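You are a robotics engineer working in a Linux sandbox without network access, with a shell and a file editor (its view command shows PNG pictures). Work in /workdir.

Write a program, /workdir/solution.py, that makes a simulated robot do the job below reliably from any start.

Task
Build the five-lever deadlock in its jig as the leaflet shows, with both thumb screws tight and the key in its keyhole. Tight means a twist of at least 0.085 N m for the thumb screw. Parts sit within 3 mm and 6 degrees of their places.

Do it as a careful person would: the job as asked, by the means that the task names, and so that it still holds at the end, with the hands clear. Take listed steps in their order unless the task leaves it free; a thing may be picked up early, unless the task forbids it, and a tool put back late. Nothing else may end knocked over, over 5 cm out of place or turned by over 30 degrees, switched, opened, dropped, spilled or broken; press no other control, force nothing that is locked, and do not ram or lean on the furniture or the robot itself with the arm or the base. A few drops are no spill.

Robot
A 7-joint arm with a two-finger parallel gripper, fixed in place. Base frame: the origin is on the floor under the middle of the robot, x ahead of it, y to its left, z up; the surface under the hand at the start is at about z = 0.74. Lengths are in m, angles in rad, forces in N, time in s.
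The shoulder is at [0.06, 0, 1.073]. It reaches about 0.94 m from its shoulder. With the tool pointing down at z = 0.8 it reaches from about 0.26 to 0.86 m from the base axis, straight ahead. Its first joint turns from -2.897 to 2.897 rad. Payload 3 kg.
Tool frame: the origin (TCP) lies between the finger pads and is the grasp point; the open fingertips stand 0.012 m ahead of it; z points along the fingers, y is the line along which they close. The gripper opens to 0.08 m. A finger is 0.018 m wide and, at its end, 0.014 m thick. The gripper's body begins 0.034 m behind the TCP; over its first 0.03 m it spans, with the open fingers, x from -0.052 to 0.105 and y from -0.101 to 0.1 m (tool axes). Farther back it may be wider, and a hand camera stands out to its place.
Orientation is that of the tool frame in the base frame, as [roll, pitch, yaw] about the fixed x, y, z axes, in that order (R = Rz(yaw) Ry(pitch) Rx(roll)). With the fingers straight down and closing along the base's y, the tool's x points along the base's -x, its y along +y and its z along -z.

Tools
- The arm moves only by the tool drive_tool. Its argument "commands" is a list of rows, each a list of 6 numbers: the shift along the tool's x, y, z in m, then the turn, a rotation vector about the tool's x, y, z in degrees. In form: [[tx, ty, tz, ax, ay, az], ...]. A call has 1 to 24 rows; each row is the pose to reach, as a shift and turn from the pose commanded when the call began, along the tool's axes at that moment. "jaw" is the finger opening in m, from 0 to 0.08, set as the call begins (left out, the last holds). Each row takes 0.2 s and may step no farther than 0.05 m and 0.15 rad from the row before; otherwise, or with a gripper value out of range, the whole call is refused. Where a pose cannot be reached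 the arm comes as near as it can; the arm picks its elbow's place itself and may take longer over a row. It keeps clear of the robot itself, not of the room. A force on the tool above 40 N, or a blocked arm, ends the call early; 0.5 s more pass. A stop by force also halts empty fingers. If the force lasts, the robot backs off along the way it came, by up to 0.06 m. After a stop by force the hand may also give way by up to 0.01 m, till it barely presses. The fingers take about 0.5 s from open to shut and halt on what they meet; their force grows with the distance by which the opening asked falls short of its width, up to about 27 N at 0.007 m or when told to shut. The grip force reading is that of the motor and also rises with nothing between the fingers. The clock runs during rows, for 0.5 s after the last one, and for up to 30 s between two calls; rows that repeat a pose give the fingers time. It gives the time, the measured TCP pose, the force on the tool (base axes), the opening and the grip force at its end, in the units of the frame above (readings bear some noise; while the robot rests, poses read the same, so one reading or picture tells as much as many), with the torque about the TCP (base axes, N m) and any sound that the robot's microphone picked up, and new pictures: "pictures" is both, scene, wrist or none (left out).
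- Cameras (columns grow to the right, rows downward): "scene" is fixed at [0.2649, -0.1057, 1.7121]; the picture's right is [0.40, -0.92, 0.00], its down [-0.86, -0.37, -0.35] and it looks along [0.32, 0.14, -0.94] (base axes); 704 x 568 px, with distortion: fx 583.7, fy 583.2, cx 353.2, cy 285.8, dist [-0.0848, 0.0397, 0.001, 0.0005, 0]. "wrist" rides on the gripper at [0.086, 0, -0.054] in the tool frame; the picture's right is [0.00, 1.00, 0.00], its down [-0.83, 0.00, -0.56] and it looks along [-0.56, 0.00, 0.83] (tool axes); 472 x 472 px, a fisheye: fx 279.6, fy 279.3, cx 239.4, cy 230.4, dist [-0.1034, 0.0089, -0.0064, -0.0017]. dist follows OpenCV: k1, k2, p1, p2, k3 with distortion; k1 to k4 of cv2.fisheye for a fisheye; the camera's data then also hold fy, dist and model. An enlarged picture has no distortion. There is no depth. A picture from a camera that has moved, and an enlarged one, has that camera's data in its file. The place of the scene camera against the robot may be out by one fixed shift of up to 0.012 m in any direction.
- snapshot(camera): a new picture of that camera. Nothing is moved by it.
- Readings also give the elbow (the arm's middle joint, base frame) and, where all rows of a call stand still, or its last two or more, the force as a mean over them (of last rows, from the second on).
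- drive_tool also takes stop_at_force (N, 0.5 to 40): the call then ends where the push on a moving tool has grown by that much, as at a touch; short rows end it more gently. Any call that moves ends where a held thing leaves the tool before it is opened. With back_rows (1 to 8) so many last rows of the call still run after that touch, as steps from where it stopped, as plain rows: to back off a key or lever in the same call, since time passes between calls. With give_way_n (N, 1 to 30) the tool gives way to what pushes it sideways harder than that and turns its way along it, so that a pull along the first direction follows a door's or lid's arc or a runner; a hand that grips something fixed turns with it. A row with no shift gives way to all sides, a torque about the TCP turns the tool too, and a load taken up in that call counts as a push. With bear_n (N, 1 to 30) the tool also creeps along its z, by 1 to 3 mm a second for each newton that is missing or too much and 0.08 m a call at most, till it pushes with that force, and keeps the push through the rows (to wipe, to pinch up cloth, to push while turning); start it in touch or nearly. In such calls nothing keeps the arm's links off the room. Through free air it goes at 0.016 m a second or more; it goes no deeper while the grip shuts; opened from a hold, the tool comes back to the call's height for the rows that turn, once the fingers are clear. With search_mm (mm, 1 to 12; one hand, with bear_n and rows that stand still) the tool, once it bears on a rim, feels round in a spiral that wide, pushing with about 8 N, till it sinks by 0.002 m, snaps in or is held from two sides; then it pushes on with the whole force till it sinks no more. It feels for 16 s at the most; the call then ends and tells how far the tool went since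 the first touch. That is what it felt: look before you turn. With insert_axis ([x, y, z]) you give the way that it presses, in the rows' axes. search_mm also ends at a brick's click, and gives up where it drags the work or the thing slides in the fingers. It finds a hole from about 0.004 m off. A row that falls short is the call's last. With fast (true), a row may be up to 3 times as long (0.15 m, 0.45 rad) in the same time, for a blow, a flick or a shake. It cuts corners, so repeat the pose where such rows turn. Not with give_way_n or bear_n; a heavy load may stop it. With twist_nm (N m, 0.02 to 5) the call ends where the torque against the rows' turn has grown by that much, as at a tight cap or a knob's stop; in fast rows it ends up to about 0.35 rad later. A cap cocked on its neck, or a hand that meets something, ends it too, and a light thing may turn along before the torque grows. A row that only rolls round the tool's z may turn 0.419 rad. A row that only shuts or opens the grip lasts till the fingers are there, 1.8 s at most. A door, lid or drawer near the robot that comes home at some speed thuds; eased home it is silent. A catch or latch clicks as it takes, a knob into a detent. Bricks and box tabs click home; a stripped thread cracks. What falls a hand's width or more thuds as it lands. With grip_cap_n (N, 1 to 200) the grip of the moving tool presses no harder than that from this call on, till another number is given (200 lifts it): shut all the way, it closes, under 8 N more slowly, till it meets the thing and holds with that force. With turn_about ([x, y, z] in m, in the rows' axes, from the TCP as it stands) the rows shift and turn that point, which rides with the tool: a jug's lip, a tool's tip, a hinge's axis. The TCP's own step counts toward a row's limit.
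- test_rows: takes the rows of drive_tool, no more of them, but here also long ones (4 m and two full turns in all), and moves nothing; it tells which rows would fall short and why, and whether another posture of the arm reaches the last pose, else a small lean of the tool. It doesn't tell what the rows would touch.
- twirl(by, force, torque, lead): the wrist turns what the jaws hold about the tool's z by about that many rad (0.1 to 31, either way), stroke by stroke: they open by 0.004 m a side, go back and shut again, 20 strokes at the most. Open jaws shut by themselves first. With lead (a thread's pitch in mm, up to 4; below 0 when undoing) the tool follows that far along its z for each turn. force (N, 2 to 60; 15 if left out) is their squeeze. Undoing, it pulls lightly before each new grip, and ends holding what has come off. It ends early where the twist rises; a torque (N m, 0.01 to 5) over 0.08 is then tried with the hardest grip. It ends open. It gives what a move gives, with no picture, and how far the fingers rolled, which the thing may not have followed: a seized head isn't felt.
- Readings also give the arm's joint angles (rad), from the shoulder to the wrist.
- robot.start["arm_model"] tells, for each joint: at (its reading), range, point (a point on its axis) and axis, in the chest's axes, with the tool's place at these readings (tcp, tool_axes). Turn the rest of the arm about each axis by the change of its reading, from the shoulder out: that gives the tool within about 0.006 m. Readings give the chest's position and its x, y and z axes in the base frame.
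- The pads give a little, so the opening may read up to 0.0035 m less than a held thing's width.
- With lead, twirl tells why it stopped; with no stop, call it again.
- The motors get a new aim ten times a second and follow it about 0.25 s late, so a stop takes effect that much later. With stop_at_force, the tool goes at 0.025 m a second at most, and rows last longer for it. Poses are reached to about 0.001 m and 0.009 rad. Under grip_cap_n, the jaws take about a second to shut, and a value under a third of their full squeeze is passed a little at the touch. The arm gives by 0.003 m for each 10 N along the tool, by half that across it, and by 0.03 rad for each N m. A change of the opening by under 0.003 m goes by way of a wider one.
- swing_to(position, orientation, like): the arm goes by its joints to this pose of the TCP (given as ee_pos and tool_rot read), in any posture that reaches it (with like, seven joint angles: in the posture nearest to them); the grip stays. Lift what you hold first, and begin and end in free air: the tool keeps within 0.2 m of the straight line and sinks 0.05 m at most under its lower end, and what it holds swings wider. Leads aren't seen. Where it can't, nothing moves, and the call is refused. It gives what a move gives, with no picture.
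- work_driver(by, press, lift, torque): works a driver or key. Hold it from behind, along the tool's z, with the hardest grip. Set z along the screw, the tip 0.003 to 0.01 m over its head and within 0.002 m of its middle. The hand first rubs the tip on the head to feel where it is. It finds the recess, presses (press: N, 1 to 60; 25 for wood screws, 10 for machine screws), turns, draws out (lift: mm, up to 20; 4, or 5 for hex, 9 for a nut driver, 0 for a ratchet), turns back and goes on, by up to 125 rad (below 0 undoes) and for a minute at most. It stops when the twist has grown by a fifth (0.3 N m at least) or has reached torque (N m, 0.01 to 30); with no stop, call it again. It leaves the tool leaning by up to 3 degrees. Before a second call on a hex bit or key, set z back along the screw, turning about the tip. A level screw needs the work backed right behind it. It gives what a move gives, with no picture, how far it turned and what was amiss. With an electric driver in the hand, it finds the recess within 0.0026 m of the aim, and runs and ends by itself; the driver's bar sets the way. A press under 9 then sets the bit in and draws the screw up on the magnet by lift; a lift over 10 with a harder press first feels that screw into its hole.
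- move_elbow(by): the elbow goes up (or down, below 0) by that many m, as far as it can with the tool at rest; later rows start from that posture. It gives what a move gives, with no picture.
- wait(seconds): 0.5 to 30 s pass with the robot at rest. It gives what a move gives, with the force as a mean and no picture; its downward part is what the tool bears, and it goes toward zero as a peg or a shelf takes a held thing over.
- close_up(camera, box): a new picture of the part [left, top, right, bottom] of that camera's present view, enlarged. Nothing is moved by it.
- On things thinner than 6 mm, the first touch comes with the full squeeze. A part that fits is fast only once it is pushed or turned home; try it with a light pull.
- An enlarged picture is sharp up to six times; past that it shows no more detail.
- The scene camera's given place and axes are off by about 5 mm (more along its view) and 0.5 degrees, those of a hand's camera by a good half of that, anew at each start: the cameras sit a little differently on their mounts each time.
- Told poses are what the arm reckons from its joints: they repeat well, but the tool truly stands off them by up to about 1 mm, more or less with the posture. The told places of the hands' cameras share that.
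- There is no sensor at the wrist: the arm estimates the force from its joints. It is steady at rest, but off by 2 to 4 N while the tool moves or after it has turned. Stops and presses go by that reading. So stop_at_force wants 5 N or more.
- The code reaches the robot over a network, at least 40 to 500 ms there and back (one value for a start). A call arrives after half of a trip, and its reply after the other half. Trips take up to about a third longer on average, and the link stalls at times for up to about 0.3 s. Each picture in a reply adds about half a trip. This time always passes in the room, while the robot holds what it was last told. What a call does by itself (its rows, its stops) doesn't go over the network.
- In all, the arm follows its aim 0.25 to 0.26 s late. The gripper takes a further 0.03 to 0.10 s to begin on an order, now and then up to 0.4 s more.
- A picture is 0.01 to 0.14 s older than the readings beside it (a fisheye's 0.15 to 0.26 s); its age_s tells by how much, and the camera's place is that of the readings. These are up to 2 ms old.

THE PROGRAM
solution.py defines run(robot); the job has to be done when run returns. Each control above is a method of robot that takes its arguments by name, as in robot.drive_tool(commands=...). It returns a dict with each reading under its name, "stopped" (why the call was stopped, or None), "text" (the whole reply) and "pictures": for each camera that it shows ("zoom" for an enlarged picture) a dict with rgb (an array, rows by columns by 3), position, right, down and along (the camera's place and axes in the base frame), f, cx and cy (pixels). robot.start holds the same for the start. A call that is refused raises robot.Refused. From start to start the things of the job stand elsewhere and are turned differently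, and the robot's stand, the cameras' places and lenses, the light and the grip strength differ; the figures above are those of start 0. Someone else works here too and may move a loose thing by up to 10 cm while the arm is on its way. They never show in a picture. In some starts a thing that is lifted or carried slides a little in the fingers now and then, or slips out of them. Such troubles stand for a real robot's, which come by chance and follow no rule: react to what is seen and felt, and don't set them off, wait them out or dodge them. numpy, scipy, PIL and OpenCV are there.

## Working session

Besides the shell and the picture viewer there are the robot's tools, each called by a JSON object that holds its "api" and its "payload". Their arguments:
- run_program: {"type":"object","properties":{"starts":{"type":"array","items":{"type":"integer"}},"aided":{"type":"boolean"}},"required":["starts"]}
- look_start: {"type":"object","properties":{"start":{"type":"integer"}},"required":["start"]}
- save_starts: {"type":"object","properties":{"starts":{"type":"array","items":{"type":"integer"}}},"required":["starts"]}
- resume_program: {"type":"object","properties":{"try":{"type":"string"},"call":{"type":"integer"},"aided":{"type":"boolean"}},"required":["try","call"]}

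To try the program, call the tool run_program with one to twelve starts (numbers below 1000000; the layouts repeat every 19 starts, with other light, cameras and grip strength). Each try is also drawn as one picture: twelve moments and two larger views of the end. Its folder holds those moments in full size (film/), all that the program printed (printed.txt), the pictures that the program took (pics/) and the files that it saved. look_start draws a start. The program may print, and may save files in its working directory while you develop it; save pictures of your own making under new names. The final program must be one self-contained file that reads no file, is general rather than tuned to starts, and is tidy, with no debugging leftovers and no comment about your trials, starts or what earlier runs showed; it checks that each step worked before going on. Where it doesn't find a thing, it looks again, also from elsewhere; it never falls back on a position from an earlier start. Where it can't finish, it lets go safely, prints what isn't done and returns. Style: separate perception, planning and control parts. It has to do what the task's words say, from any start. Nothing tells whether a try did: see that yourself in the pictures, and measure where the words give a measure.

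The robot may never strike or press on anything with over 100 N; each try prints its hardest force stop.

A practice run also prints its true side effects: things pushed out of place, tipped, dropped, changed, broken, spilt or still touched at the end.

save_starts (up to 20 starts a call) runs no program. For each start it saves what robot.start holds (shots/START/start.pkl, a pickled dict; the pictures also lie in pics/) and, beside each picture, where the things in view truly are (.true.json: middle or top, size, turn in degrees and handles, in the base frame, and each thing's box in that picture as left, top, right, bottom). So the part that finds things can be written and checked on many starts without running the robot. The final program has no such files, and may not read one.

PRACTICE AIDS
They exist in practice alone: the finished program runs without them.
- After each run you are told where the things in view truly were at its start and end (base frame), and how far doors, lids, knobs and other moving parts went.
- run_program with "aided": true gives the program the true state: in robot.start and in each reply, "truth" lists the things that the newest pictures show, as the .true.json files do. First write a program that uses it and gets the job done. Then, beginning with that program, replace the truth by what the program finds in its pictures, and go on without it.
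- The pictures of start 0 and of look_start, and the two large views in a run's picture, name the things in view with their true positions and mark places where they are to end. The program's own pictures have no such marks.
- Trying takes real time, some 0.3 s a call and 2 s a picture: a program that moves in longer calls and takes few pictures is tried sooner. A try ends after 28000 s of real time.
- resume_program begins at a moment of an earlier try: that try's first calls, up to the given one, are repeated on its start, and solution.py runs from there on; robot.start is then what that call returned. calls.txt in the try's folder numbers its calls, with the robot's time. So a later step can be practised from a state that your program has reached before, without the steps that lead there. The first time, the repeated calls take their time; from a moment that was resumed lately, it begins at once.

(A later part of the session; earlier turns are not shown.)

View /workdir/pics/a.png

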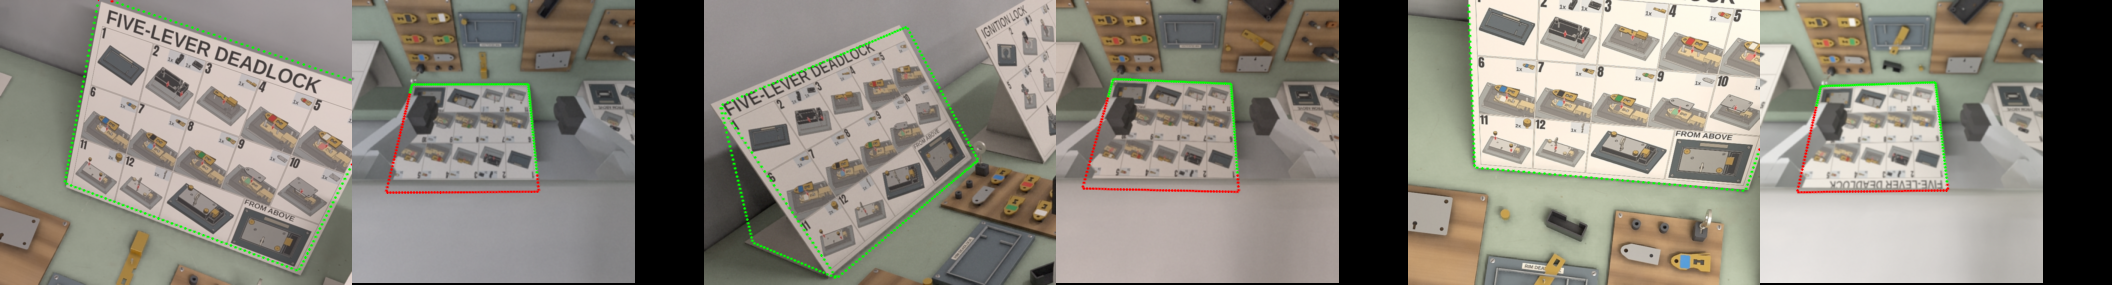

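```bash
cd /workdir && ls && wc -l src/*.py && cat src/a_head.py src/b_shapes.py
```

```text
data
dev
mont.py
pics
runs
shots
solution.py
src
start0
  338 src/a_head.py
  102 src/b_shapes.py
  372 src/c_see.py
  812 total
"""Builds the five-lever deadlock in its jig.

The file has five parts: geometry, the shapes of the things, perception,
planning and control, followed by the job that ties them together.
Lengths are in mm and poses are 4 x 4 matrices; only Arm speaks in metres.
"""
from dataclasses import dataclass, field
from functools import cached_property, lru_cache
from itertools import product

import cv2
import numpy as np
from scipy.optimize import least_squares
from scipy.spatial.transform import Rotation

# =============================================================================
# Geometry
# =============================================================================

EX, EY, EZ = np.eye(3)


def unit(v):
    return v / np.maximum(np.linalg.norm(v, axis=-1, keepdims=True), 1e-12)


def dot(a, b):
    return np.einsum("...i,...i->...", a, b)


def frame(rotation, position=(0, 0, 0)):
    pose = np.eye(4)
    pose[:3, :3], pose[:3, 3] = rotation, position
    return pose


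def shift(x=0.0, y=0.0, z=0.0):
    return frame(np.eye(3), (x, y, z))


def turn(axis, degrees):
    return frame(cv2.Rodrigues(np.asarray(axis, float) * np.radians(degrees))[0])


def inverse(pose):
    return frame(pose[:3, :3].T, -pose[:3, :3].T @ pose[:3, 3])


def apply(pose, points):
    return np.asarray(points) @ pose[:3, :3].T + pose[:3, 3]


def nudged(pose, step):
    """The pose shifted by step[:3] and turned about its own origin by step[3:]."""
    rotation = cv2.Rodrigues(np.array(step[3:], float))[0]
    return frame(rotation @ pose[:3, :3], pose[:3, 3] + step[:3])


def step_between(start, end):
    """The step for which nudged(start, step) is end."""
    rotation = Rotation.from_matrix(end[:3, :3] @ start[:3, :3].T)
    return np.r_[end[:3, 3] - start[:3, 3], rotation.as_rotvec()]


def separation(a, b):
    """How far two poses are apart, in mm and in degrees."""
    step = step_between(a, b)
    return np.linalg.norm(step[:3]), np.degrees(np.linalg.norm(step[3:]))


def angle(a, b):
    return np.degrees(np.arccos(np.clip(dot(unit(a), unit(b)), -1, 1)))


def heading(v):
    return np.degrees(np.arctan2(v[1], v[0]))


def wrap(degrees):
    return (degrees + 180) % 360 - 180


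def swing(a, b):
    """The smallest turn that brings direction a onto direction b."""
    axis = np.cross(a, b)
    if np.linalg.norm(axis) < 1e-6:
        axis = np.cross(a, EX if abs(a[0]) < 0.7 else EY)
    return turn(unit(axis), angle(a, b))


def circle(x, y, diameter, corners=24):
    t = np.arange(corners) * 2 * np.pi / corners
    return np.c_[x + diameter / 2 * np.cos(t), y + diameter / 2 * np.sin(t)]


def rectangle(x0, x1, y0, y1, radius=0.0):
    """Anticlockwise from the corner (x1, y1); a rounded corner has two facets."""
    corners = [(x1 - radius, y1 - radius), (x0 + radius, y1 - radius),
               (x0 + radius, y0 + radius), (x1 - radius, y0 + radius)]
    if not radius:
        return corners
    return [(x + radius * np.cos(t), y + radius * np.sin(t))
            for k, (x, y) in enumerate(corners) for t in np.radians(90 * k + np.array([0, 45, 90]))]


class Prism:
    """An outline with holes, drawn out from z0 to z1; top is the outline at z1 if it tapers."""

    BORDER = 4.0

    def __init__(self, outline, z0, z1, material, holes=(), top=None, pose=np.eye(4)):
        self.z0, self.z1, self.material, self.pose = z0, z1, material, pose
        self.to_local = inverse(pose)
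        self.rings = []
        for k, ring in enumerate([outline, *holes]):
            low = np.array(ring, float)
            high = np.array(top, float) if top is not None and k == 0 else low
            if (cv2.contourArea(low.astype("f4"), oriented=True) > 0) != (k == 0):
                low, high = low[::-1], high[::-1]
            self.rings.append((low, high))

    @cached_property
    def _field(self):
        """Signed distance to the outline on a grid, with the grid's corner and pitch."""
        rings = [(low + high) / 2 for low, high in self.rings]
        corner = rings[0].min(0) - self.BORDER
        extent = rings[0].max(0) + self.BORDER - corner
        pitch = max(0.08, extent.max() / 900)
        mask = np.zeros((np.ceil(extent / pitch).astype(int) + 1)[::-1], np.uint8)
        cv2.fillPoly(mask, [np.round((r - corner) / pitch).astype(np.int32) for r in rings], 1)
        outside, inside = (cv2.distanceTransform(m, cv2.DIST_L2, 5) for m in (1 - mask, mask))
        return (outside - np.maximum(inside - 1, 0)) * pitch, corner, pitch

    def _outline_distance(self, xy):
        grid, corner, pitch = self._field
        cell = (xy - corner) / pitch + 0.5
        column = np.clip(cell[..., 0], 0, grid.shape[1] - 1)
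        row = np.clip(cell[..., 1], 0, grid.shape[0] - 1)
        beyond = np.hypot(cell[..., 0] - column, cell[..., 1] - row) * pitch
        return grid[row.astype(int), column.astype(int)] + beyond

    def distance(self, points):
        local = apply(self.to_local, points)
        across = self._outline_distance(local[..., :2])
        along = np.maximum(self.z0 - local[..., 2], local[..., 2] - self.z1)
        return np.where((across > 0) & (along > 0), np.hypot(across, along), np.maximum(across, along))

    def hides(self, points, eye, margin=0.0):
        """Which of the points this prism hides from the eye."""
        grid, corner, pitch = self._field
        start = apply(self.to_local, points)
        ray = apply(self.to_local, eye) - start + 1e-9
        low = np.r_[corner + self.BORDER, self.z0] - margin
        high = np.r_[corner + np.array(grid.shape[::-1]) * pitch - self.BORDER, self.z1] + margin
        a, b = (low - start) / ray, (high - start) / ray
        enter = np.maximum(np.minimum(a, b).max(1), 0)
        leave = np.minimum(np.maximum(a, b).min(1), 1)
        hidden = leave > enter
        if hidden.any():
            t = np.linspace(enter[hidden], leave[hidden], 16, axis=1)[..., None]
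            path = start[hidden, None, :2] + t * ray[hidden, None, :2]
            hidden[hidden] = self._outline_distance(path).min(1) < margin
        return hidden

    def edges(self):
        """Rows of start, end and the normals of the two faces that meet there."""
        rows = []
        for low, high in self.rings:
            low, high = np.c_[low, np.full(len(low), self.z0)], np.c_[high, np.full(len(low), self.z1)]
            side = unit(np.cross(np.roll(low, -1, 0) - low, high - low))
            up = np.tile(EZ, (len(low), 1))
            rows.append(np.stack([high, np.roll(high, -1, 0), up, side], 1))
            if self.z1 - self.z0 > 0.5:
                rows.append(np.stack([low, np.roll(low, -1, 0), -up, side], 1))
                rows.append(np.stack([low, high, np.roll(side, 1, 0), side], 1))
        rows = np.concatenate(rows) @ self.pose[:3, :3].T
        rows[:, :2] += self.pose[:3, 3]
        return rows

    @cached_property
    def corners(self):
        return np.unique(self.edges()[:, 0].round(2), axis=0)

    def skin(self, spacing):
        """Points spread over the faces, and the normals there."""
        outline = self.rings[0][1]
        counts = np.ceil(np.ptp(outline, axis=0) / spacing).astype(int)
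        axes = [np.linspace(a, b, 2 * n + 1)[1::2] for a, b, n in zip(outline.min(0), outline.max(0), counts)]
        flat = np.stack(np.meshgrid(*axes), -1).reshape(-1, 2)
        flat = flat[self._outline_distance(flat) < -0.3]
        rows = [(*xy, z, 0, 0, sign) for z, sign in ((self.z0, -1), (self.z1, 1)) for xy in flat]
        levels = np.linspace(0, 1, 2 * int(np.ceil((self.z1 - self.z0 - 0.5) / spacing)) + 1)[1::2]
        for (low, high), level in product(self.rings, levels):
            ring = low + level * (high - low)
            run = np.roll(ring, -1, 0) - ring
            ends = np.cumsum(np.linalg.norm(run, axis=1))
            for s in np.arange(spacing / 2, ends[-1], spacing):
                k = np.searchsorted(ends, s)
                way = unit(run[k])
                xy = ring[k] + run[k] - way * (ends[k] - s)
                rows.append((*xy, self.z0 + level * (self.z1 - self.z0), way[1], -way[0], 0))
        rows = np.array(rows, float).reshape(-1, 6)
        return apply(self.pose, rows[:, :3]), rows[:, 3:] @ self.pose[:3, :3].T


def block(x0, x1, y0, y1, z0, z1, material="plain"):
    return Prism(rectangle(x0, x1, y0, y1), z0, z1, material)


def rod(x, y, diameter, z0, z1, material, top=None, bore=None):
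    return Prism(circle(x, y, diameter), z0, z1, material,
                 holes=[circle(x, y, bore)] if bore else (), top=circle(x, y, top) if top else None)


class Table:
    """Equally long arrays, one row for each sample; indexing picks rows."""

    def __init__(self, **columns):
        self.__dict__.update(columns)

    def __getitem__(self, rows):
        return Table(**{name: column[rows] for name, column in self.__dict__.items()})

    def __len__(self):
        return len(self.point)

    def thinned(self, most):
        return self if len(self) <= most else self[np.linspace(0, len(self) - 1, most).astype(int)]


class Shape:
    """A rigid thing made of prisms."""

    def __init__(self, *prisms, spacing=1.0):
        self.prisms, self.spacing = prisms, spacing

    def distance(self, points):
        return np.min([prism.distance(points) for prism in self.prisms], axis=0)

    def hides(self, points, eye, margin=0.0):
        hidden = np.zeros(len(points), bool)
        for prism in self.prisms:
            if prism.z1 - prism.z0 > 0.5:
                hidden |= prism.hides(points, eye, margin)
        return hidden

    @cached_property
    def corners(self):
        return np.concatenate([prism.corners for prism in self.prisms])

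    @cached_property
    def middle(self):
        return (self.corners.min(0) + self.corners.max(0)) / 2

    @cached_property
    def radius(self):
        return np.linalg.norm(self.corners - self.middle, axis=1).max()

    def _buried(self, points, owner):
        return np.any([(prism.distance(points) < 0) & (owner != k) for k, prism in enumerate(self.prisms)], axis=0)

    @cached_property
    def edges(self):
        """Samples along the edges. normals: of the two faces; ways: where these faces lead."""
        rows = [prism.edges() for prism in self.prisms]
        owner = np.concatenate([np.full(len(r), k) for k, r in enumerate(rows)])
        rows = np.concatenate(rows)
        length = np.linalg.norm(rows[:, 1] - rows[:, 0], axis=1)
        count = np.maximum(np.round(length / self.spacing), 1).astype(int)
        source = np.repeat(np.arange(len(rows)), count)
        share = np.concatenate([(np.arange(n) + 0.5) / n for n in count])
        start, end, first, second = rows[source].transpose(1, 0, 2)
        owner = owner[source]
        point, tangent = start + share[:, None] * (end - start), unit(end - start)
        sharp = dot(first, second) < 0.64
        printed = np.array([p.z1 - p.z0 <= 0.5 for p in self.prisms])[owner]
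        covered = [self._buried(point + 0.35 * unit(way), owner) & ~printed
                   for way in (first - second, second - first, first + second)]
        filled = np.sum(covered, axis=0)
        hollow = sharp & (filled == 2) & covered[2]
        first = np.where((hollow & covered[0])[:, None], -first, first)
        second = np.where((hollow & covered[1])[:, None], -second, second)
        normals = np.stack([first, second], 1)
        ways = np.cross(tangent[:, None], normals)
        ways *= (np.sign(dot(ways, normals[:, ::-1])) * np.where(hollow, 1, -1)[:, None])[..., None]
        normals[printed, 1] = normals[printed, 0]
        material = np.array([p.material for p in self.prisms])[owner]
        samples = Table(point=point, tangent=tangent, normals=normals, ways=ways, sharp=sharp,
                        material=material, source=source, share=share)
        return samples[np.where(sharp, (filled == 0) | hollow, ~covered[2])]

    @cached_property
    def skin(self):
        """Samples on the faces that lie open."""
        parts = [prism.skin(2.5 * self.spacing) for prism in self.prisms]
        owner = np.concatenate([np.full(len(p), k) for k, (p, _) in enumerate(parts)])
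        point, normal = (np.concatenate(column) for column in zip(*parts))
        material = np.array([p.material for p in self.prisms])[owner]
        covered = self._buried(point + 0.02 * normal, owner) | self._buried(point + 0.3 * normal, owner)
        return Table(point=point, normal=normal, material=material)[~covered]

    def edges_seen_from(self, eye, most):
        """The edge samples that show from there; way points into the face that shows best."""
        edges = self.edges
        facing = dot(edges.normals, unit(eye - edges.point)[:, None])
        shown = np.where(edges.sharp, facing.max(1) > 0.05, facing[:, 0] * facing[:, 1] < 0)
        rows = np.flatnonzero(shown & (edges.material != "plain"))
        rows = rows[np.linspace(0, len(rows) - 1, min(len(rows), most * 3 // 2)).astype(int)]
        edges, facing = edges[rows], facing[rows]
        outward = unit(edges.normals.sum(1))
        best = edges.ways[np.arange(len(rows)), facing.argmax(1)]
        edges.way = np.where(edges.sharp[:, None], best, -outward)
        edges.lifted = edges.point + 0.3 * outward
        edges.rim = facing.min(1) < 0
        return edges[~self.hides(edges.lifted, eye)]

    def skin_seen_from(self, eye, most):
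        skin = self.skin[dot(self.skin.normal, unit(eye - self.skin.point)) > 0.25].thinned(most * 3 // 2)
        return skin[~self.hides(skin.point + 0.3 * skin.normal, eye)]


@dataclass(eq=False)
class Thing:
    """A shape at a pose."""

    shape: Shape
    pose: np.ndarray

    @property
    def middle(self):
        return apply(self.pose, self.shape.middle)

    def distance(self, points):
        return self.shape.distance(apply(inverse(self.pose), points))

    def hides(self, points, eye, margin):
        back = inverse(self.pose)
        return self.shape.hides(apply(back, points), apply(back, eye), margin)


# =============================================================================
# Shapes
# =============================================================================

ALONG_X = frame([[0, 0, 1], [1, 0, 0], [0, 1, 0]])    # outline in (y, z), drawn out along x
ALONG_Y = frame([[1, 0, 0], [0, 0, -1], [0, 1, 0]])   # outline in (x, z), drawn out along -y

# Places in the case, whose origin is the middle of its underside.
WALL_TOP, FLOOR_TOP, PIN_TOP = 21.0, 2.5, 26.0
PIVOT, DOWEL, KEYHOLE = (-26.0, 6.0), (41.0, 22.5), (0.0, -17.5)
SCREW_HOLES = (-41.0, 22.0), (41.0, -21.0)
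TAIL_THICKNESS, LEVER_THICKNESS = 3.0, 2.4


def walls(half_length):
    """The outline of the walls of case or keep, with the bolt's gap toward +x."""
    inner = half_length - 2.5
    return np.array([(half_length, 16.7), *rectangle(-half_length, half_length, -30, 30, 2.6),
                     (half_length, -4.7), (inner, -4.7), *rectangle(-inner, inner, -27.5, 27.5)[::-1],
                     (inner, 16.7)])


def pin(x, y, diameter, foot, top, point):
    return rod(x, y, diameter, foot, top - 3.1, "steel"), rod(x, y, diameter, top - 3.1, top, "steel", top=point)


def lever(colour, belly, depth, neck):
    """belly: half lengths of the cut in the lever's side; neck: where the gate's two pockets join."""
    cut = [(26 - belly[0], -12), (26 - belly[1], 0.65 * depth - 12), (26, depth - 12),
           (26 + belly[1], 0.65 * depth - 12), (26 + belly[0], -12)]
    spring = [(29.2, 12), (49.05, 14.95), (48.9, 16.2), (22, 12.45), (22, 12)]
    outline = [(50, 12), *spring, *LEVER_NOSE, *cut, (50, -12)]
    gate = [(25, -2.75), (30.5, -2.75), (30.5, neck - 1.95), (35.25, neck - 1.95), (35.25, -2.75), (40.75, -2.75),
            (40.75, 5.15), (35.25, 5.15), (35.25, neck + 1.95), (30.5, neck + 1.95), (30.5, 5.15), (25, 5.15)]
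    return Shape(Prism(outline, 0, LEVER_THICKNESS, "brass", [circle(0, 0, 6.35), gate]),
                 Prism(rectangle(5.5, 20, -10, 10, 2.2), LEVER_THICKNESS, LEVER_THICKNESS + 0.1, colour),
                 spacing=0.7)


LEVER_NOSE = [(6, 12), *circle(0, 0, 16, 12)[4:9], (6, -12)]
LEVERS = {"red": lever("red", (7.85, 5.3), 2.7, 1.02), "white": lever("white", (4.0, 1.6), 0.8, -0.4),
          "blue": lever("blue", (10.85, 6.2), 4.45, 2.4), "black": lever("black", (6.2, 4.6), 1.8, 0.31),
          "green": lever("green", (9.3, 5.8), 3.5, 1.68)}
SPACER = Shape(Prism([(50, 12), *LEVER_NOSE, (50, -12)], 0, LEVER_THICKNESS, "steel",
                     [circle(0, 0, 6.4), circle(38, 0, 5.4)]), spacing=0.7)
CASE = Shape(Prism(rectangle(-50, 50, -30, 30, 2.6), 0, FLOOR_TOP, "black", [circle(*KEYHOLE, 7.2)]),
             Prism(walls(50), FLOOR_TOP, WALL_TOP, "black"),
             *[rod(x, y, 10, FLOOR_TOP, 20.8, "black", bore=5.4) for x, y in SCREW_HOLES],
             *pin(*PIVOT, 5.6, FLOOR_TOP, PIN_TOP, 3), *pin(*DOWEL, 5.6, FLOOR_TOP, PIN_TOP, 3))
KEEP = Shape(Prism(rectangle(-11, 11, -30, 30, 2.6), 0, FLOOR_TOP, "black"),
             Prism(walls(11) * (-1, 1), FLOOR_TOP, WALL_TOP, "black"))
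BOLT = Shape(Prism([(15, 10), *rectangle(-50, 50, -10, 10, 1.5)[3:9], (-21.5, -10), (-20, -6), (-12, -6),
                    (-10.4, -10), (15, -10)], 0, TAIL_THICKNESS, "brass", [rectangle(-45.25, -34, -3.25, 3.25)]),
             block(15, 50, -10, 10, 0, 15.5, "brass"), *pin(-4, 0, 4, TAIL_THICKNESS, 17.6, 2))
COVER = Shape(Prism(rectangle(-50, 50, -30, 30, 2.5), 0, 2, "steel",
                    [*[circle(x, y, 5.8) for x, y in SCREW_HOLES], circle(*PIVOT, 6.4), circle(*DOWEL, 6.4),
                     [*np.roll(circle(*KEYHOLE, 7), 4, 0)[:21], (-1.9, -26.9), (1.9, -26.9)]]))
SCREW = Shape(rod(0, 0, 3.3, 0, 0.9, "brass", top=5), rod(0, 0, 5, 0.9, 11, "brass"),
              rod(0, 0, 13.9, 11, 21, "brass"), spacing=0.5)
KEY = Shape(rod(0, 0, 6, 0, 48, "chrome"), rod(0, 0, 8.8, 25, 27.6, "chrome"),
            block(-1.4, 1.4, -8.5, 0, 2.3, 18.3, "chrome"),
            Prism(circle(0, 60, 26, 32), -2, 2, "chrome", [circle(0, 60, 13)], pose=ALONG_X), spacing=0.7)

# The work station. Its origin is where the case sits in the jig; x points to the keep, y to the leaflet.
BENCH_HEIGHT = 740.0
BENCH_TOP, TRAY_TOP, RAIL_TOP, REST_TOP = -10.0, -2.0, 5.0, 8.0
KEY_HOLDER = (240.0, 130.0)
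SCREW_HOLDERS = (144.7, 127.0), (186.7, 127.0)
JIG = Shape(block(-67.7, 97.7, -51.8, 51.8, BENCH_TOP, 0, "slate"), block(-16.07, 46.07, 38.4, 47.5, 0.3, 0.4, "white"),
            *[rod(x, y, 7.1, 0, 0.3, "steel") for x in (-61.1, 91.1) for y in (-45, 45)],
            block(-54, 84, 31, 34, 0, RAIL_TOP), block(-54, 84, -34, -31, 0, RAIL_TOP),
            block(-54, -51, -31, 31, 0, RAIL_TOP), block(81, 84, -31, 31, 0, RAIL_TOP),
            block(51.4, 56.6, -31, -7, 0, RAIL_TOP), block(51.4, 56.6, 19, 31, 0, RAIL_TOP))
TRAYS = Shape(block(-246.5, -83.5, -86, 150, BENCH_TOP, TRAY_TOP, "wood"),
              block(114, 277, -86, 150, BENCH_TOP, TRAY_TOP, "wood"),
              block(-220.5, -145, 88.5, 117.5, TRAY_TOP, REST_TOP, "black"),
              *[block(x - 20, x + 20, y - 5.35, y + 5.35, TRAY_TOP, REST_TOP, "black")
                for x in (156.6, 232.6) for y in (-42, 20, 82)],
              *[rod(x, y, 13, TRAY_TOP, 9.6, "black", bore=6) for x, y in SCREW_HOLDERS],
              Prism(rectangle(231, 249, 115, 139), TRAY_TOP, 18, "black", [rectangle(236, 244, 120, 134)]),
              spacing=3)
STATION = Shape(*JIG.prisms[:2], *TRAYS.prisms[:2], spacing=3)
LEAFLET = Shape(Prism([(0, 0), (192, 0), (150, 262)], -210, 210, "paper", pose=ALONG_X), spacing=8)

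# The hand, in the tool frame.
FINGERTIP = 12.0
PALM = Shape(Prism([(-20, -36), (20, -36), (32, -95), (32, -130), (-32, -130), (-32, -95)], -102, 102, "plain",
                   pose=ALONG_Y))
HAND = Shape(*PALM.prisms, block(-52, -20, -17, 17, -80, -34), block(66, 105, -15, 15, -80, -37),
             block(20, 80, -6, 6, -102, -62), rod(0, 0, 92, -300, -100, "plain"), spacing=3)
OPEN_PADS = Shape(block(-9.5, 8.1, 40.3, 48.8, -5.1, 10.1, "black"), block(-9.5, 8.1, -48.8, -40.3, -5.1, 10.1, "black"),
                  spacing=0.5)


@lru_cache(maxsize=None)
def fingers(gap):
    pad = np.array([(0, FINGERTIP), (13.4, FINGERTIP), (13.4, -4.6), (0, -4.6)])
    shank = np.array([(8, 1), (13.4, 1), (27, -20), (27, -36), (14, -36)])
    return Shape(*[Prism((profile + (gap / 2, 0)) * (side, 1), -half, half, "plain", pose=ALONG_X)
                   for profile, half in ((pad, 8.8), (shank, 10)) for side in (1, -1)], spacing=0.8)
```

```bash
cd /workdir && cat src/c_see.py
```

```text
# =============================================================================
# Perception
# =============================================================================


def ramp(value, zero, one):
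    return np.clip((value - zero) / (one - zero), 0, 1)


def sample(image, pixels):
    """The image read between its pixels; pixels has two axes before the last."""
    pixels = pixels.astype("f4")
    return cv2.remap(image, pixels[..., 0], pixels[..., 1], cv2.INTER_LINEAR, borderMode=cv2.BORDER_REPLICATE)


def camera_pose(picture):
    axes = np.column_stack([picture["right"], picture["down"], picture["along"]])
    return frame(Rotation.from_matrix(axes).as_matrix(), 1000 * np.asarray(picture["position"]))


# Colours as multiples of the bench's: ranges of log(red / green), log(blue / green) and brightness.
COLOURS = {
    "bench": [((-0.04, 0.04), (-0.05, 0.05), (0.2, 9))],
    "wood": [((0.25, 0.45), (-0.36, -0.08), (0.2, 1.6))],
    "slate": [((-0.08, 0.045), (0.1, 0.27), (0.3, 1.4))],
    "brass": [((0.05, 0.7), (-9, -0.39), (0.15, 9)), ((0.05, 0.29), (-9, -0.04), (1.45, 9))],
    "steel": [((0.05, 0.18), (0.03, 0.19), (0.62, 9))],
    "paper": [((0.06, 0.2), (0.0, 0.19), (0.62, 9))],
    "chrome": [((0.04, 0.27), (-0.2, 0.14), (0.3, 9))],
    "white": [((0.06, 0.2), (0.0, 0.17), (0.95, 9))],
    "black": [((0.04, 0.22), (0.02, 0.25), (-1, 0.72)), ((-0.2, 0.22), (-0.12, 0.3), (-1, 0.24))],
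    "red": [((0.65, 9), (-0.25, 0.3), (0.3, 9))],
    "green": [((-9, -0.2), (-0.7, -0.1), (0.3, 9))],
    "blue": [((-9, -0.2), (0.3, 9), (0.3, 9))],
}


def likeness(material, colour):
    """How much a colour, given as a multiple of the bench's, looks like the material (0 to 1)."""
    red, green, blue = np.moveaxis(np.log(colour + 0.05), -1, 0)
    measures = (red - green, 0.03), (blue - green, 0.04), (colour.max(-1), 0.1)
    return np.max([np.min([ramp(np.minimum(value - low, high - value), -soft, soft)
                           for (value, soft), (low, high) in zip(measures, ranges)], axis=0)
                   for ranges in COLOURS[material]], axis=0)


def bench_colour(rgb):
    """The commonest green of a wide picture."""
    pixels = cv2.blur(np.asarray(rgb, "f4"), (5, 5))[::4, ::4].reshape(-1, 3) + 1
    tint = np.log(pixels[:, [0, 2]] / pixels[:, 1:2])
    green = tint.sum(1) <= min(-0.12, np.percentile(tint.sum(1), 50))
    if green.sum() < 50:
        return np.median(pixels, axis=0)
    counts, *bounds = np.histogram2d(*tint[green].T, 60, [(-0.7, 0.5)] * 2)
    peak = np.unravel_index(cv2.GaussianBlur(counts, (3, 3), 0).argmax(), counts.shape)
    mode = [bound[k] + 0.01 for bound, k in zip(bounds, peak)]
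    return np.median(pixels[np.abs(tint - mode).max(1) < 0.04], axis=0)


class View:
    """An undistorted picture, where its camera stood, and the parts of the hand that were in the way."""

    def __init__(self, picture, mount_error=np.eye(4), bench_colour=1.0, hand=()):
        self.rgb = cv2.GaussianBlur(np.asarray(picture["rgb"], "f4"), (0, 0), 0.8)
        self.focus, self.centre = picture["f"], np.array([picture["cx"], picture["cy"]])
        self.told_pose = camera_pose(picture)
        self.pose = self.told_pose @ mount_error
        self.bench_colour, self.hand = bench_colour, hand

    @property
    def eye(self):
        return self.pose[:3, 3]

    @cached_property
    def colour(self):
        return (self.rgb / self.bench_colour).astype("f4")

    @cached_property
    def gradient(self):
        """Colour slopes along columns and rows, in multiples of what grain alone gives."""
        slopes = [cv2.Sobel(self.rgb, cv2.CV_32F, dx, 1 - dx, scale=1 / 8) for dx in (1, 0)]
        grain = np.percentile(np.linalg.norm(slopes[0][::3, ::3], axis=2), 35)
        floor = 0.25 + 1.6 * grain + 0.004 * self.rgb.mean(2, keepdims=True)
        return [(slope / floor).astype("f4") for slope in slopes]

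    def project(self, points):
        local = apply(inverse(self.pose), points)
        return local[..., :2] / np.maximum(local[..., 2:], 1) * self.focus + self.centre

    def scale(self, points):
        """Pixels per mm at these points."""
        return self.focus / np.maximum(dot(points - self.eye, self.pose[:3, 2]), 1)

    def border(self, pixels):
        """How far inside the picture these pixels are."""
        return np.minimum(pixels, np.array(self.rgb.shape[1::-1]) - 1 - pixels).min(-1)

    def without(self, things):
        """The picture's colours with the hand and these things painted over in the bench's colour."""
        colour = self.colour.copy()
        for thing in (*things, *self.hand):
            for prism in thing.shape.prisms:
                corners = np.clip(self.project(apply(thing.pose, prism.corners)), -2e4, 2e4)
                cv2.fillConvexPoly(colour, cv2.convexHull(corners.astype(np.int32)), (1, 1, 1))
        return colour

    def shows(self, points, others=()):
        """Which points are in the picture and hidden neither by the hand nor by the other things."""
        shown = self.border(self.project(points)) > 2
        for thing, margin in [*zip(self.hand, [1.0] * len(self.hand)), *zip(others, [0.0] * len(others))]:
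            if shown.any():
                ahead = points[shown] + (0 if margin else 3) * unit(self.eye - points[shown])
                shown[shown] = ~thing.hides(ahead, self.eye, margin)
        return shown

    def agreement(self, materials, pixels):
        """The likeness of each row of pixels to the material of that row."""
        colours = sample(self.colour, pixels)
        result = np.zeros(pixels.shape[:2])
        for material in set(materials):
            result[materials == material] = likeness(material, colours[materials == material])
        return result


class EdgeScan:
    """The picture edges found on short lines across the edges of a thing, up to reach mm to each side."""

    BINS = 81
    CAMERA_PLAY = 0.3

    def __init__(self, sights, others, reach, most):
        """sights: pairs of a thing and a view of it."""
        self.offsets = np.linspace(-reach, reach, self.BINS)
        self.views = [view for _, view in sights]
        scans = [self._scan(thing, view, others, most) for thing, view in sights]
        self.sight = np.concatenate([np.full(len(scan[0]), k) for k, scan in enumerate(scans)])
        self.point, self.across, self.blur, self.nearest, self.weight = map(np.concatenate, zip(*scans))

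    def __len__(self):
        return len(self.point)

    def _scan(self, thing, view, others, most):
        edges = thing.shape.edges_seen_from(apply(inverse(thing.pose), view.eye), most)
        edges = edges[view.shows(apply(thing.pose, edges.lifted), others)].thinned(most)
        point = apply(thing.pose, edges.point)
        if not len(point):
            return point, point, np.zeros(0), np.zeros((0, self.BINS)), np.zeros((0, self.BINS))
        tangent, way = edges.tangent @ thing.pose[:3, :3].T, edges.way @ thing.pose[:3, :3].T
        across = unit(np.cross(tangent, point - view.eye))
        across *= np.where(dot(across, way) > 0, -1, 1)[:, None]
        line = view.project(point[:, None] + self.offsets[:, None] * across[:, None])
        along = unit(view.project(point + 0.05 * tangent) - view.project(point))[:, None]
        normal = along[..., ::-1] * (1, -1)
        normal *= np.sign(dot(normal, line[:, -1:] - line[:, :1]))[..., None]
        dx, dy = (sum(sample(slope, line + k * along) for k in (-1.5, 0, 1.5)) / 3 for slope in view.gradient)
        steep, askew = (np.linalg.norm(dx * d[..., :1] + dy * d[..., 1:], axis=2) for d in (normal, along))
        strength = np.maximum(steep - 1.5 * askew, 0) ** 2
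        weight = 0.8 * strength / (1 + strength) + 0.2 * strength / (25 + strength)
        weight *= 0.35 + 0.65 * view.agreement(edges.material, line - 2.2 * normal)
        return point, across, np.maximum(0.25, 0.9 / view.scale(point)), *self._nearest_peaks(steep, weight)

    def _nearest_peaks(self, steep, weight):
        before, after = np.roll(steep, 1, 1), np.roll(steep, -1, 1)
        peak = (steep > before) & (steep >= after) & (weight > 0.2)
        peak[:, [0, -1]] = False
        fraction = np.clip(0.5 * (before - after) / np.minimum(before - 2 * steep + after, -1e-6), -1, 1)
        place = self.offsets + fraction * (self.offsets[1] - self.offsets[0])
        bins = np.arange(self.BINS)
        left = np.maximum.accumulate(np.where(peak, bins, -1000), 1)
        right = np.minimum.accumulate(np.where(peak, bins, 1000)[:, ::-1], 1)[:, ::-1]
        chosen = np.clip(np.where(bins - left <= right - bins, left, right), 0, self.BINS - 1)
        return np.take_along_axis(place, chosen, 1), np.take_along_axis(weight * peak, chosen, 1)

    def slopes(self, anchor):
        """How far each sample moves across its edge for shifts and turns along the anchor's axes."""
        across = self.across @ anchor[:3, :3]
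        return np.c_[across, np.cross(apply(inverse(anchor), self.point), across)]

    def camera_slopes(self):
        """The same for shifts and turns of each view's camera."""
        return [-self.slopes(view.pose) * (self.sight == k)[:, None] for k, view in enumerate(self.views)]

    def misses(self, moves):
        """For samples moved that far: the way to the nearest picture edge, and that edge's weight."""
        bins = (moves - self.offsets[0]) / (self.offsets[1] - self.offsets[0]) + 0.5
        cells = np.clip(bins, 0, self.BINS - 1).astype(int) + self.BINS * np.arange(len(self))
        return self.nearest.ravel()[cells] - moves, self.weight.ravel()[cells]

    def support(self, moves):
        miss, weight = self.misses(moves)
        return weight * np.exp(-0.5 * (miss / np.maximum(self.blur, self.offsets[-1] / 10)) ** 2)

    def solve(self, slopes, state, starts, loose):
        """The change of the unknowns that fits best, and the share of the samples that bears it out.

        The unknowns are counted in standard deviations and now stand at state. The cameras of the
        first loose views may stand a little off their told places.
        """
        reach, unknowns = self.offsets[-1], len(state)
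        slopes = np.hstack([slopes, *[self.CAMERA_PLAY * s[:, :2] for s in self.camera_slopes()[:loose]]])
        state = np.r_[state, np.zeros(2 * loose)]
        spread = np.minimum(1, 0.3 * reach / np.maximum(np.sqrt((slopes ** 2).mean(0)), 1e-9))
        change = np.random.default_rng(0).normal(size=(starts, len(state))) * spread
        change[0] = 0
        for share in np.geomspace(0.3, 0.06, 7):
            moves = change @ slopes.T
            miss, weight = self.misses(moves)
            tolerance = np.maximum(self.blur, share * reach)
            weight = weight / (1 + (miss / tolerance) ** 2) ** 2 * 150 / (len(self) * tolerance ** 2)
            normal = (weight[:, None] * slopes.T) @ slopes + np.eye(len(state))
            change = np.linalg.solve(normal, ((weight * (miss + moves)) @ slopes - state)[..., None])[..., 0]
        support = self.support(change @ slopes.T).mean(1)
        best = np.argmax(support - 0.003 * ((state + change) ** 2).sum(1))
        return change[best, :unknowns], support[best]


def slack(shifts, turns):
    """Standard deviations of a pose, from three in mm and three in degrees."""
    return np.r_[shifts, np.radians(turns)]


def moved(pose, anchor, step):
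    """The pose after a step along and about the anchor's axes."""
    return anchor @ nudged(np.eye(4), step) @ inverse(anchor) @ pose


@dataclass(eq=False)
class Sighting(Thing):
    """A fitted pose, with the shares of the shape's edges and faces that the pictures bear out."""

    edges: float = 0.0
    faces: float = 0.0

    @property
    def quality(self):
        return self.edges * ramp(self.faces, 0.1, 0.7)


def face_agreement(thing, views, others):
    """The share of the visible faces that has the right colour, for the material that does worst."""
    materials, values = [], []
    for view in views:
        skin = thing.shape.skin_seen_from(apply(inverse(thing.pose), view.eye), 150)
        skin = skin[view.shows(apply(thing.pose, skin.point), others)]
        if len(skin):
            materials += list(skin.material)
            values += list(view.agreement(skin.material, view.project(apply(thing.pose, skin.point))[:, None])[:, 0])
    materials, values = np.array(materials), np.array(values)
    return min((values[materials == m].mean() for m in set(materials) if np.mean(materials == m) > 0.1), default=0.0)


def fit(shape, pose, views, others, deviation, reach, anchor=None):
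    """The pose near the given one at which the shape's edges lie on those of the pictures."""
    anchor = shift(*apply(pose, shape.middle)) if anchor is None else anchor
    state, found = np.zeros(6), Sighting(shape, pose)
    for length, starts in ((reach, 48), (max(reach / 2, 1.5), 16), (1.5, 4)):
        scan = EdgeScan([(found, view) for view in views], others, length, 220)
        if len(scan) < 25:
            return Sighting(shape, pose)
        slopes = scan.slopes(anchor @ shift(*(state * deviation)[:3])) * deviation
        change, found.edges = scan.solve(slopes, state, starts, len(views) if len(views) > 1 else 0)
        state += change
        found.pose = moved(pose, anchor, state * deviation)
    found.faces = face_agreement(found, views, others)
    return found


def calibrate(jig_pose, jig_views, pads, pad_views):
    """Fits the jig and the error of the hand camera's mount together, and corrects the views."""
    jig = Sighting(JIG, jig_pose)
    sights = [(jig, view) for view in jig_views] + [(pads, view) for view in pad_views]
    deviation = np.r_[slack((6, 6, 4), (0.1, 0.1, 2)), slack((2.5, 2.5, 5), (0.3, 0.3, 0.3))]
    state = np.zeros(12)
    for reach, starts in ((9, 200), (6, 100), (3, 40), (1.5, 10), (1.5, 1)):
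        scan = EdgeScan(sights, (), reach, 250)
        on_jig = scan.sight[:, None] < len(jig_views)
        slopes = np.c_[scan.slopes(jig.pose) * on_jig, sum(scan.camera_slopes())] * deviation
        change, jig.edges = scan.solve(slopes, state, starts, 0)
        state += change
        jig.pose = moved(jig_pose, jig_pose, (state * deviation)[:6])
        mount_error = nudged(np.eye(4), (state * deviation)[6:])
        for _, view in sights:
            view.pose = view.told_pose @ mount_error
    jig.faces = face_agreement(jig, jig_views, ())
    return jig, mount_error


class Chart:
    """What some views show of a level rectangle, as if seen from straight above."""

    def __init__(self, views, plane, half_size, ignored=()):
        self.views, self.plane, self.half_size = views, plane, np.array(half_size, float)
        self.pictures = [view.without(ignored) for view in views]

    def colours(self, height, pitch):
        x, y = np.meshgrid(*[np.arange(-half, half, pitch) for half in self.half_size])
        points = apply(self.plane, np.stack([x, y, np.full_like(x, height)], -1))
        colours, best = np.ones(points.shape, "f4"), np.zeros(x.shape)
        for view, picture in zip(self.views, self.pictures):
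            pixels = view.project(points)
            border = view.border(pixels)
            better = border > best
            colours[better], best[better] = sample(picture, pixels)[better], border[better]
        return colours

    def best_view(self, point):
        return max(self.views, key=lambda view: view.border(view.project(point)))

    def guesses(self, shape, attitude, yaws, count):
        """The poses in this attitude at which the shape's colours are met best."""
        pitch = np.clip(shape.radius / 24, 1.3, 6)
        skin = shape.skin_seen_from(1e4 * attitude[2, :3], 4000)
        points = apply(attitude, skin.point - shape.middle)
        lift = -apply(attitude, shape.corners - shape.middle)[:, 2].min()
        colours = self.colours(lift + points[:, 2].mean(), pitch)
        names, counts = np.unique(skin.material, return_counts=True)
        maps = {names[k]: likeness(names[k], colours).astype("f4")
                for k in np.argsort(-counts) if counts[k] > 0.1 * len(skin)}
        scores = np.array([self._match(maps, skin.material, apply(turn(EZ, yaw), points) / pitch) for yaw in yaws])
        poses = []
        while len(poses) < count and scores.max() > 0.2:
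            k, row, column = np.unravel_index(scores.argmax(), scores.shape)
            place = np.array([column, row]) * pitch - self.half_size
            poses.append(self.plane @ shift(*place, lift) @ turn(EZ, yaws[k]) @ attitude @ shift(*-shape.middle))
            scores[abs(wrap(yaws - yaws[k])) < 50, max(row - 9, 0):row + 10, max(column - 9, 0):column + 10] = 0
        return poses

    @staticmethod
    def _match(maps, materials, cells):
        """For each place: how well every material is met, while the main one ends at the outline."""
        half = int(np.abs(cells[:, :2]).max()) + 7
        columns, rows = np.round(cells[:, :2] + half).astype(int).T
        kernels = {name: np.zeros((2 * half + 1,) * 2, "f4") for name in maps}
        for name, kernel in kernels.items():
            np.add.at(kernel, (rows[materials == name], columns[materials == name]), 1 / np.sum(materials == name))
        gap = cv2.distanceTransform((sum(kernels.values()) == 0).astype(np.uint8), cv2.DIST_L2, 3)
        ring = (gap > 2.5) & (gap < 5.5)
        kernels[next(iter(maps))] -= 0.7 * ring / ring.sum()
        return np.min([cv2.filter2D(maps[name], -1, kernels[name], borderType=cv2.BORDER_CONSTANT)
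                       for name in maps], axis=0)


def find_station(view):
    """The pose of the work station, by the jig between its two trays; None if it is not in the picture."""
    chart = Chart([view], shift(300, 0, BENCH_HEIGHT), (800, 1100))
    guesses = chart.guesses(STATION, np.eye(4), np.arange(0, 360, 5), 2)
    found = max((fit(STATION, pose, [view], (), slack((12, 12, 0.1), (0.01, 0.01, 3)), 25) for pose in guesses),
                key=lambda sighting: sighting.quality, default=None)
    return found.pose if found and found.quality > 0.25 else None


def find_leaflet(views, station):
    """The leaflet stands somewhere behind the jig; it is found by the lower margin of its sheet."""
    chart = Chart(views, station @ shift(0, 230, BENCH_TOP), (480, 130))
    margin = Shape(block(-210, 210, 0, 20, 0, 1, "paper"), block(-210, 210, -15, 0, 0, 1, "bench"), spacing=2)
    guesses = chart.guesses(margin, np.eye(4), np.arange(-20, 21, 2), 2)
    found = max((fit(LEAFLET, pose, views, (), slack((15, 6, 0.1), (0.01, 0.01, 2)), 20) for pose in guesses),
                key=lambda sighting: sighting.edges, default=None)
    return found if found and found.edges > 0.3 else None


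def search(part, chart, others, attitudes):
    """All sightings of the part that the chart suggests, the best first."""
    found = []
    for attitude in attitudes:
        yaws = np.arange(0, 360, 360 if part.round and abs(attitude[2, 2]) > 0.99 else 12)
        for pose in chart.guesses(part.shape, attitude, yaws, 3):
            view = chart.best_view(apply(pose, part.shape.middle))
            found.append(fit(part.shape, pose, [view], others, slack((5, 5, 8), (7, 7, 8)), 7))
    return sorted(found, key=lambda sighting: -sighting.quality)
```

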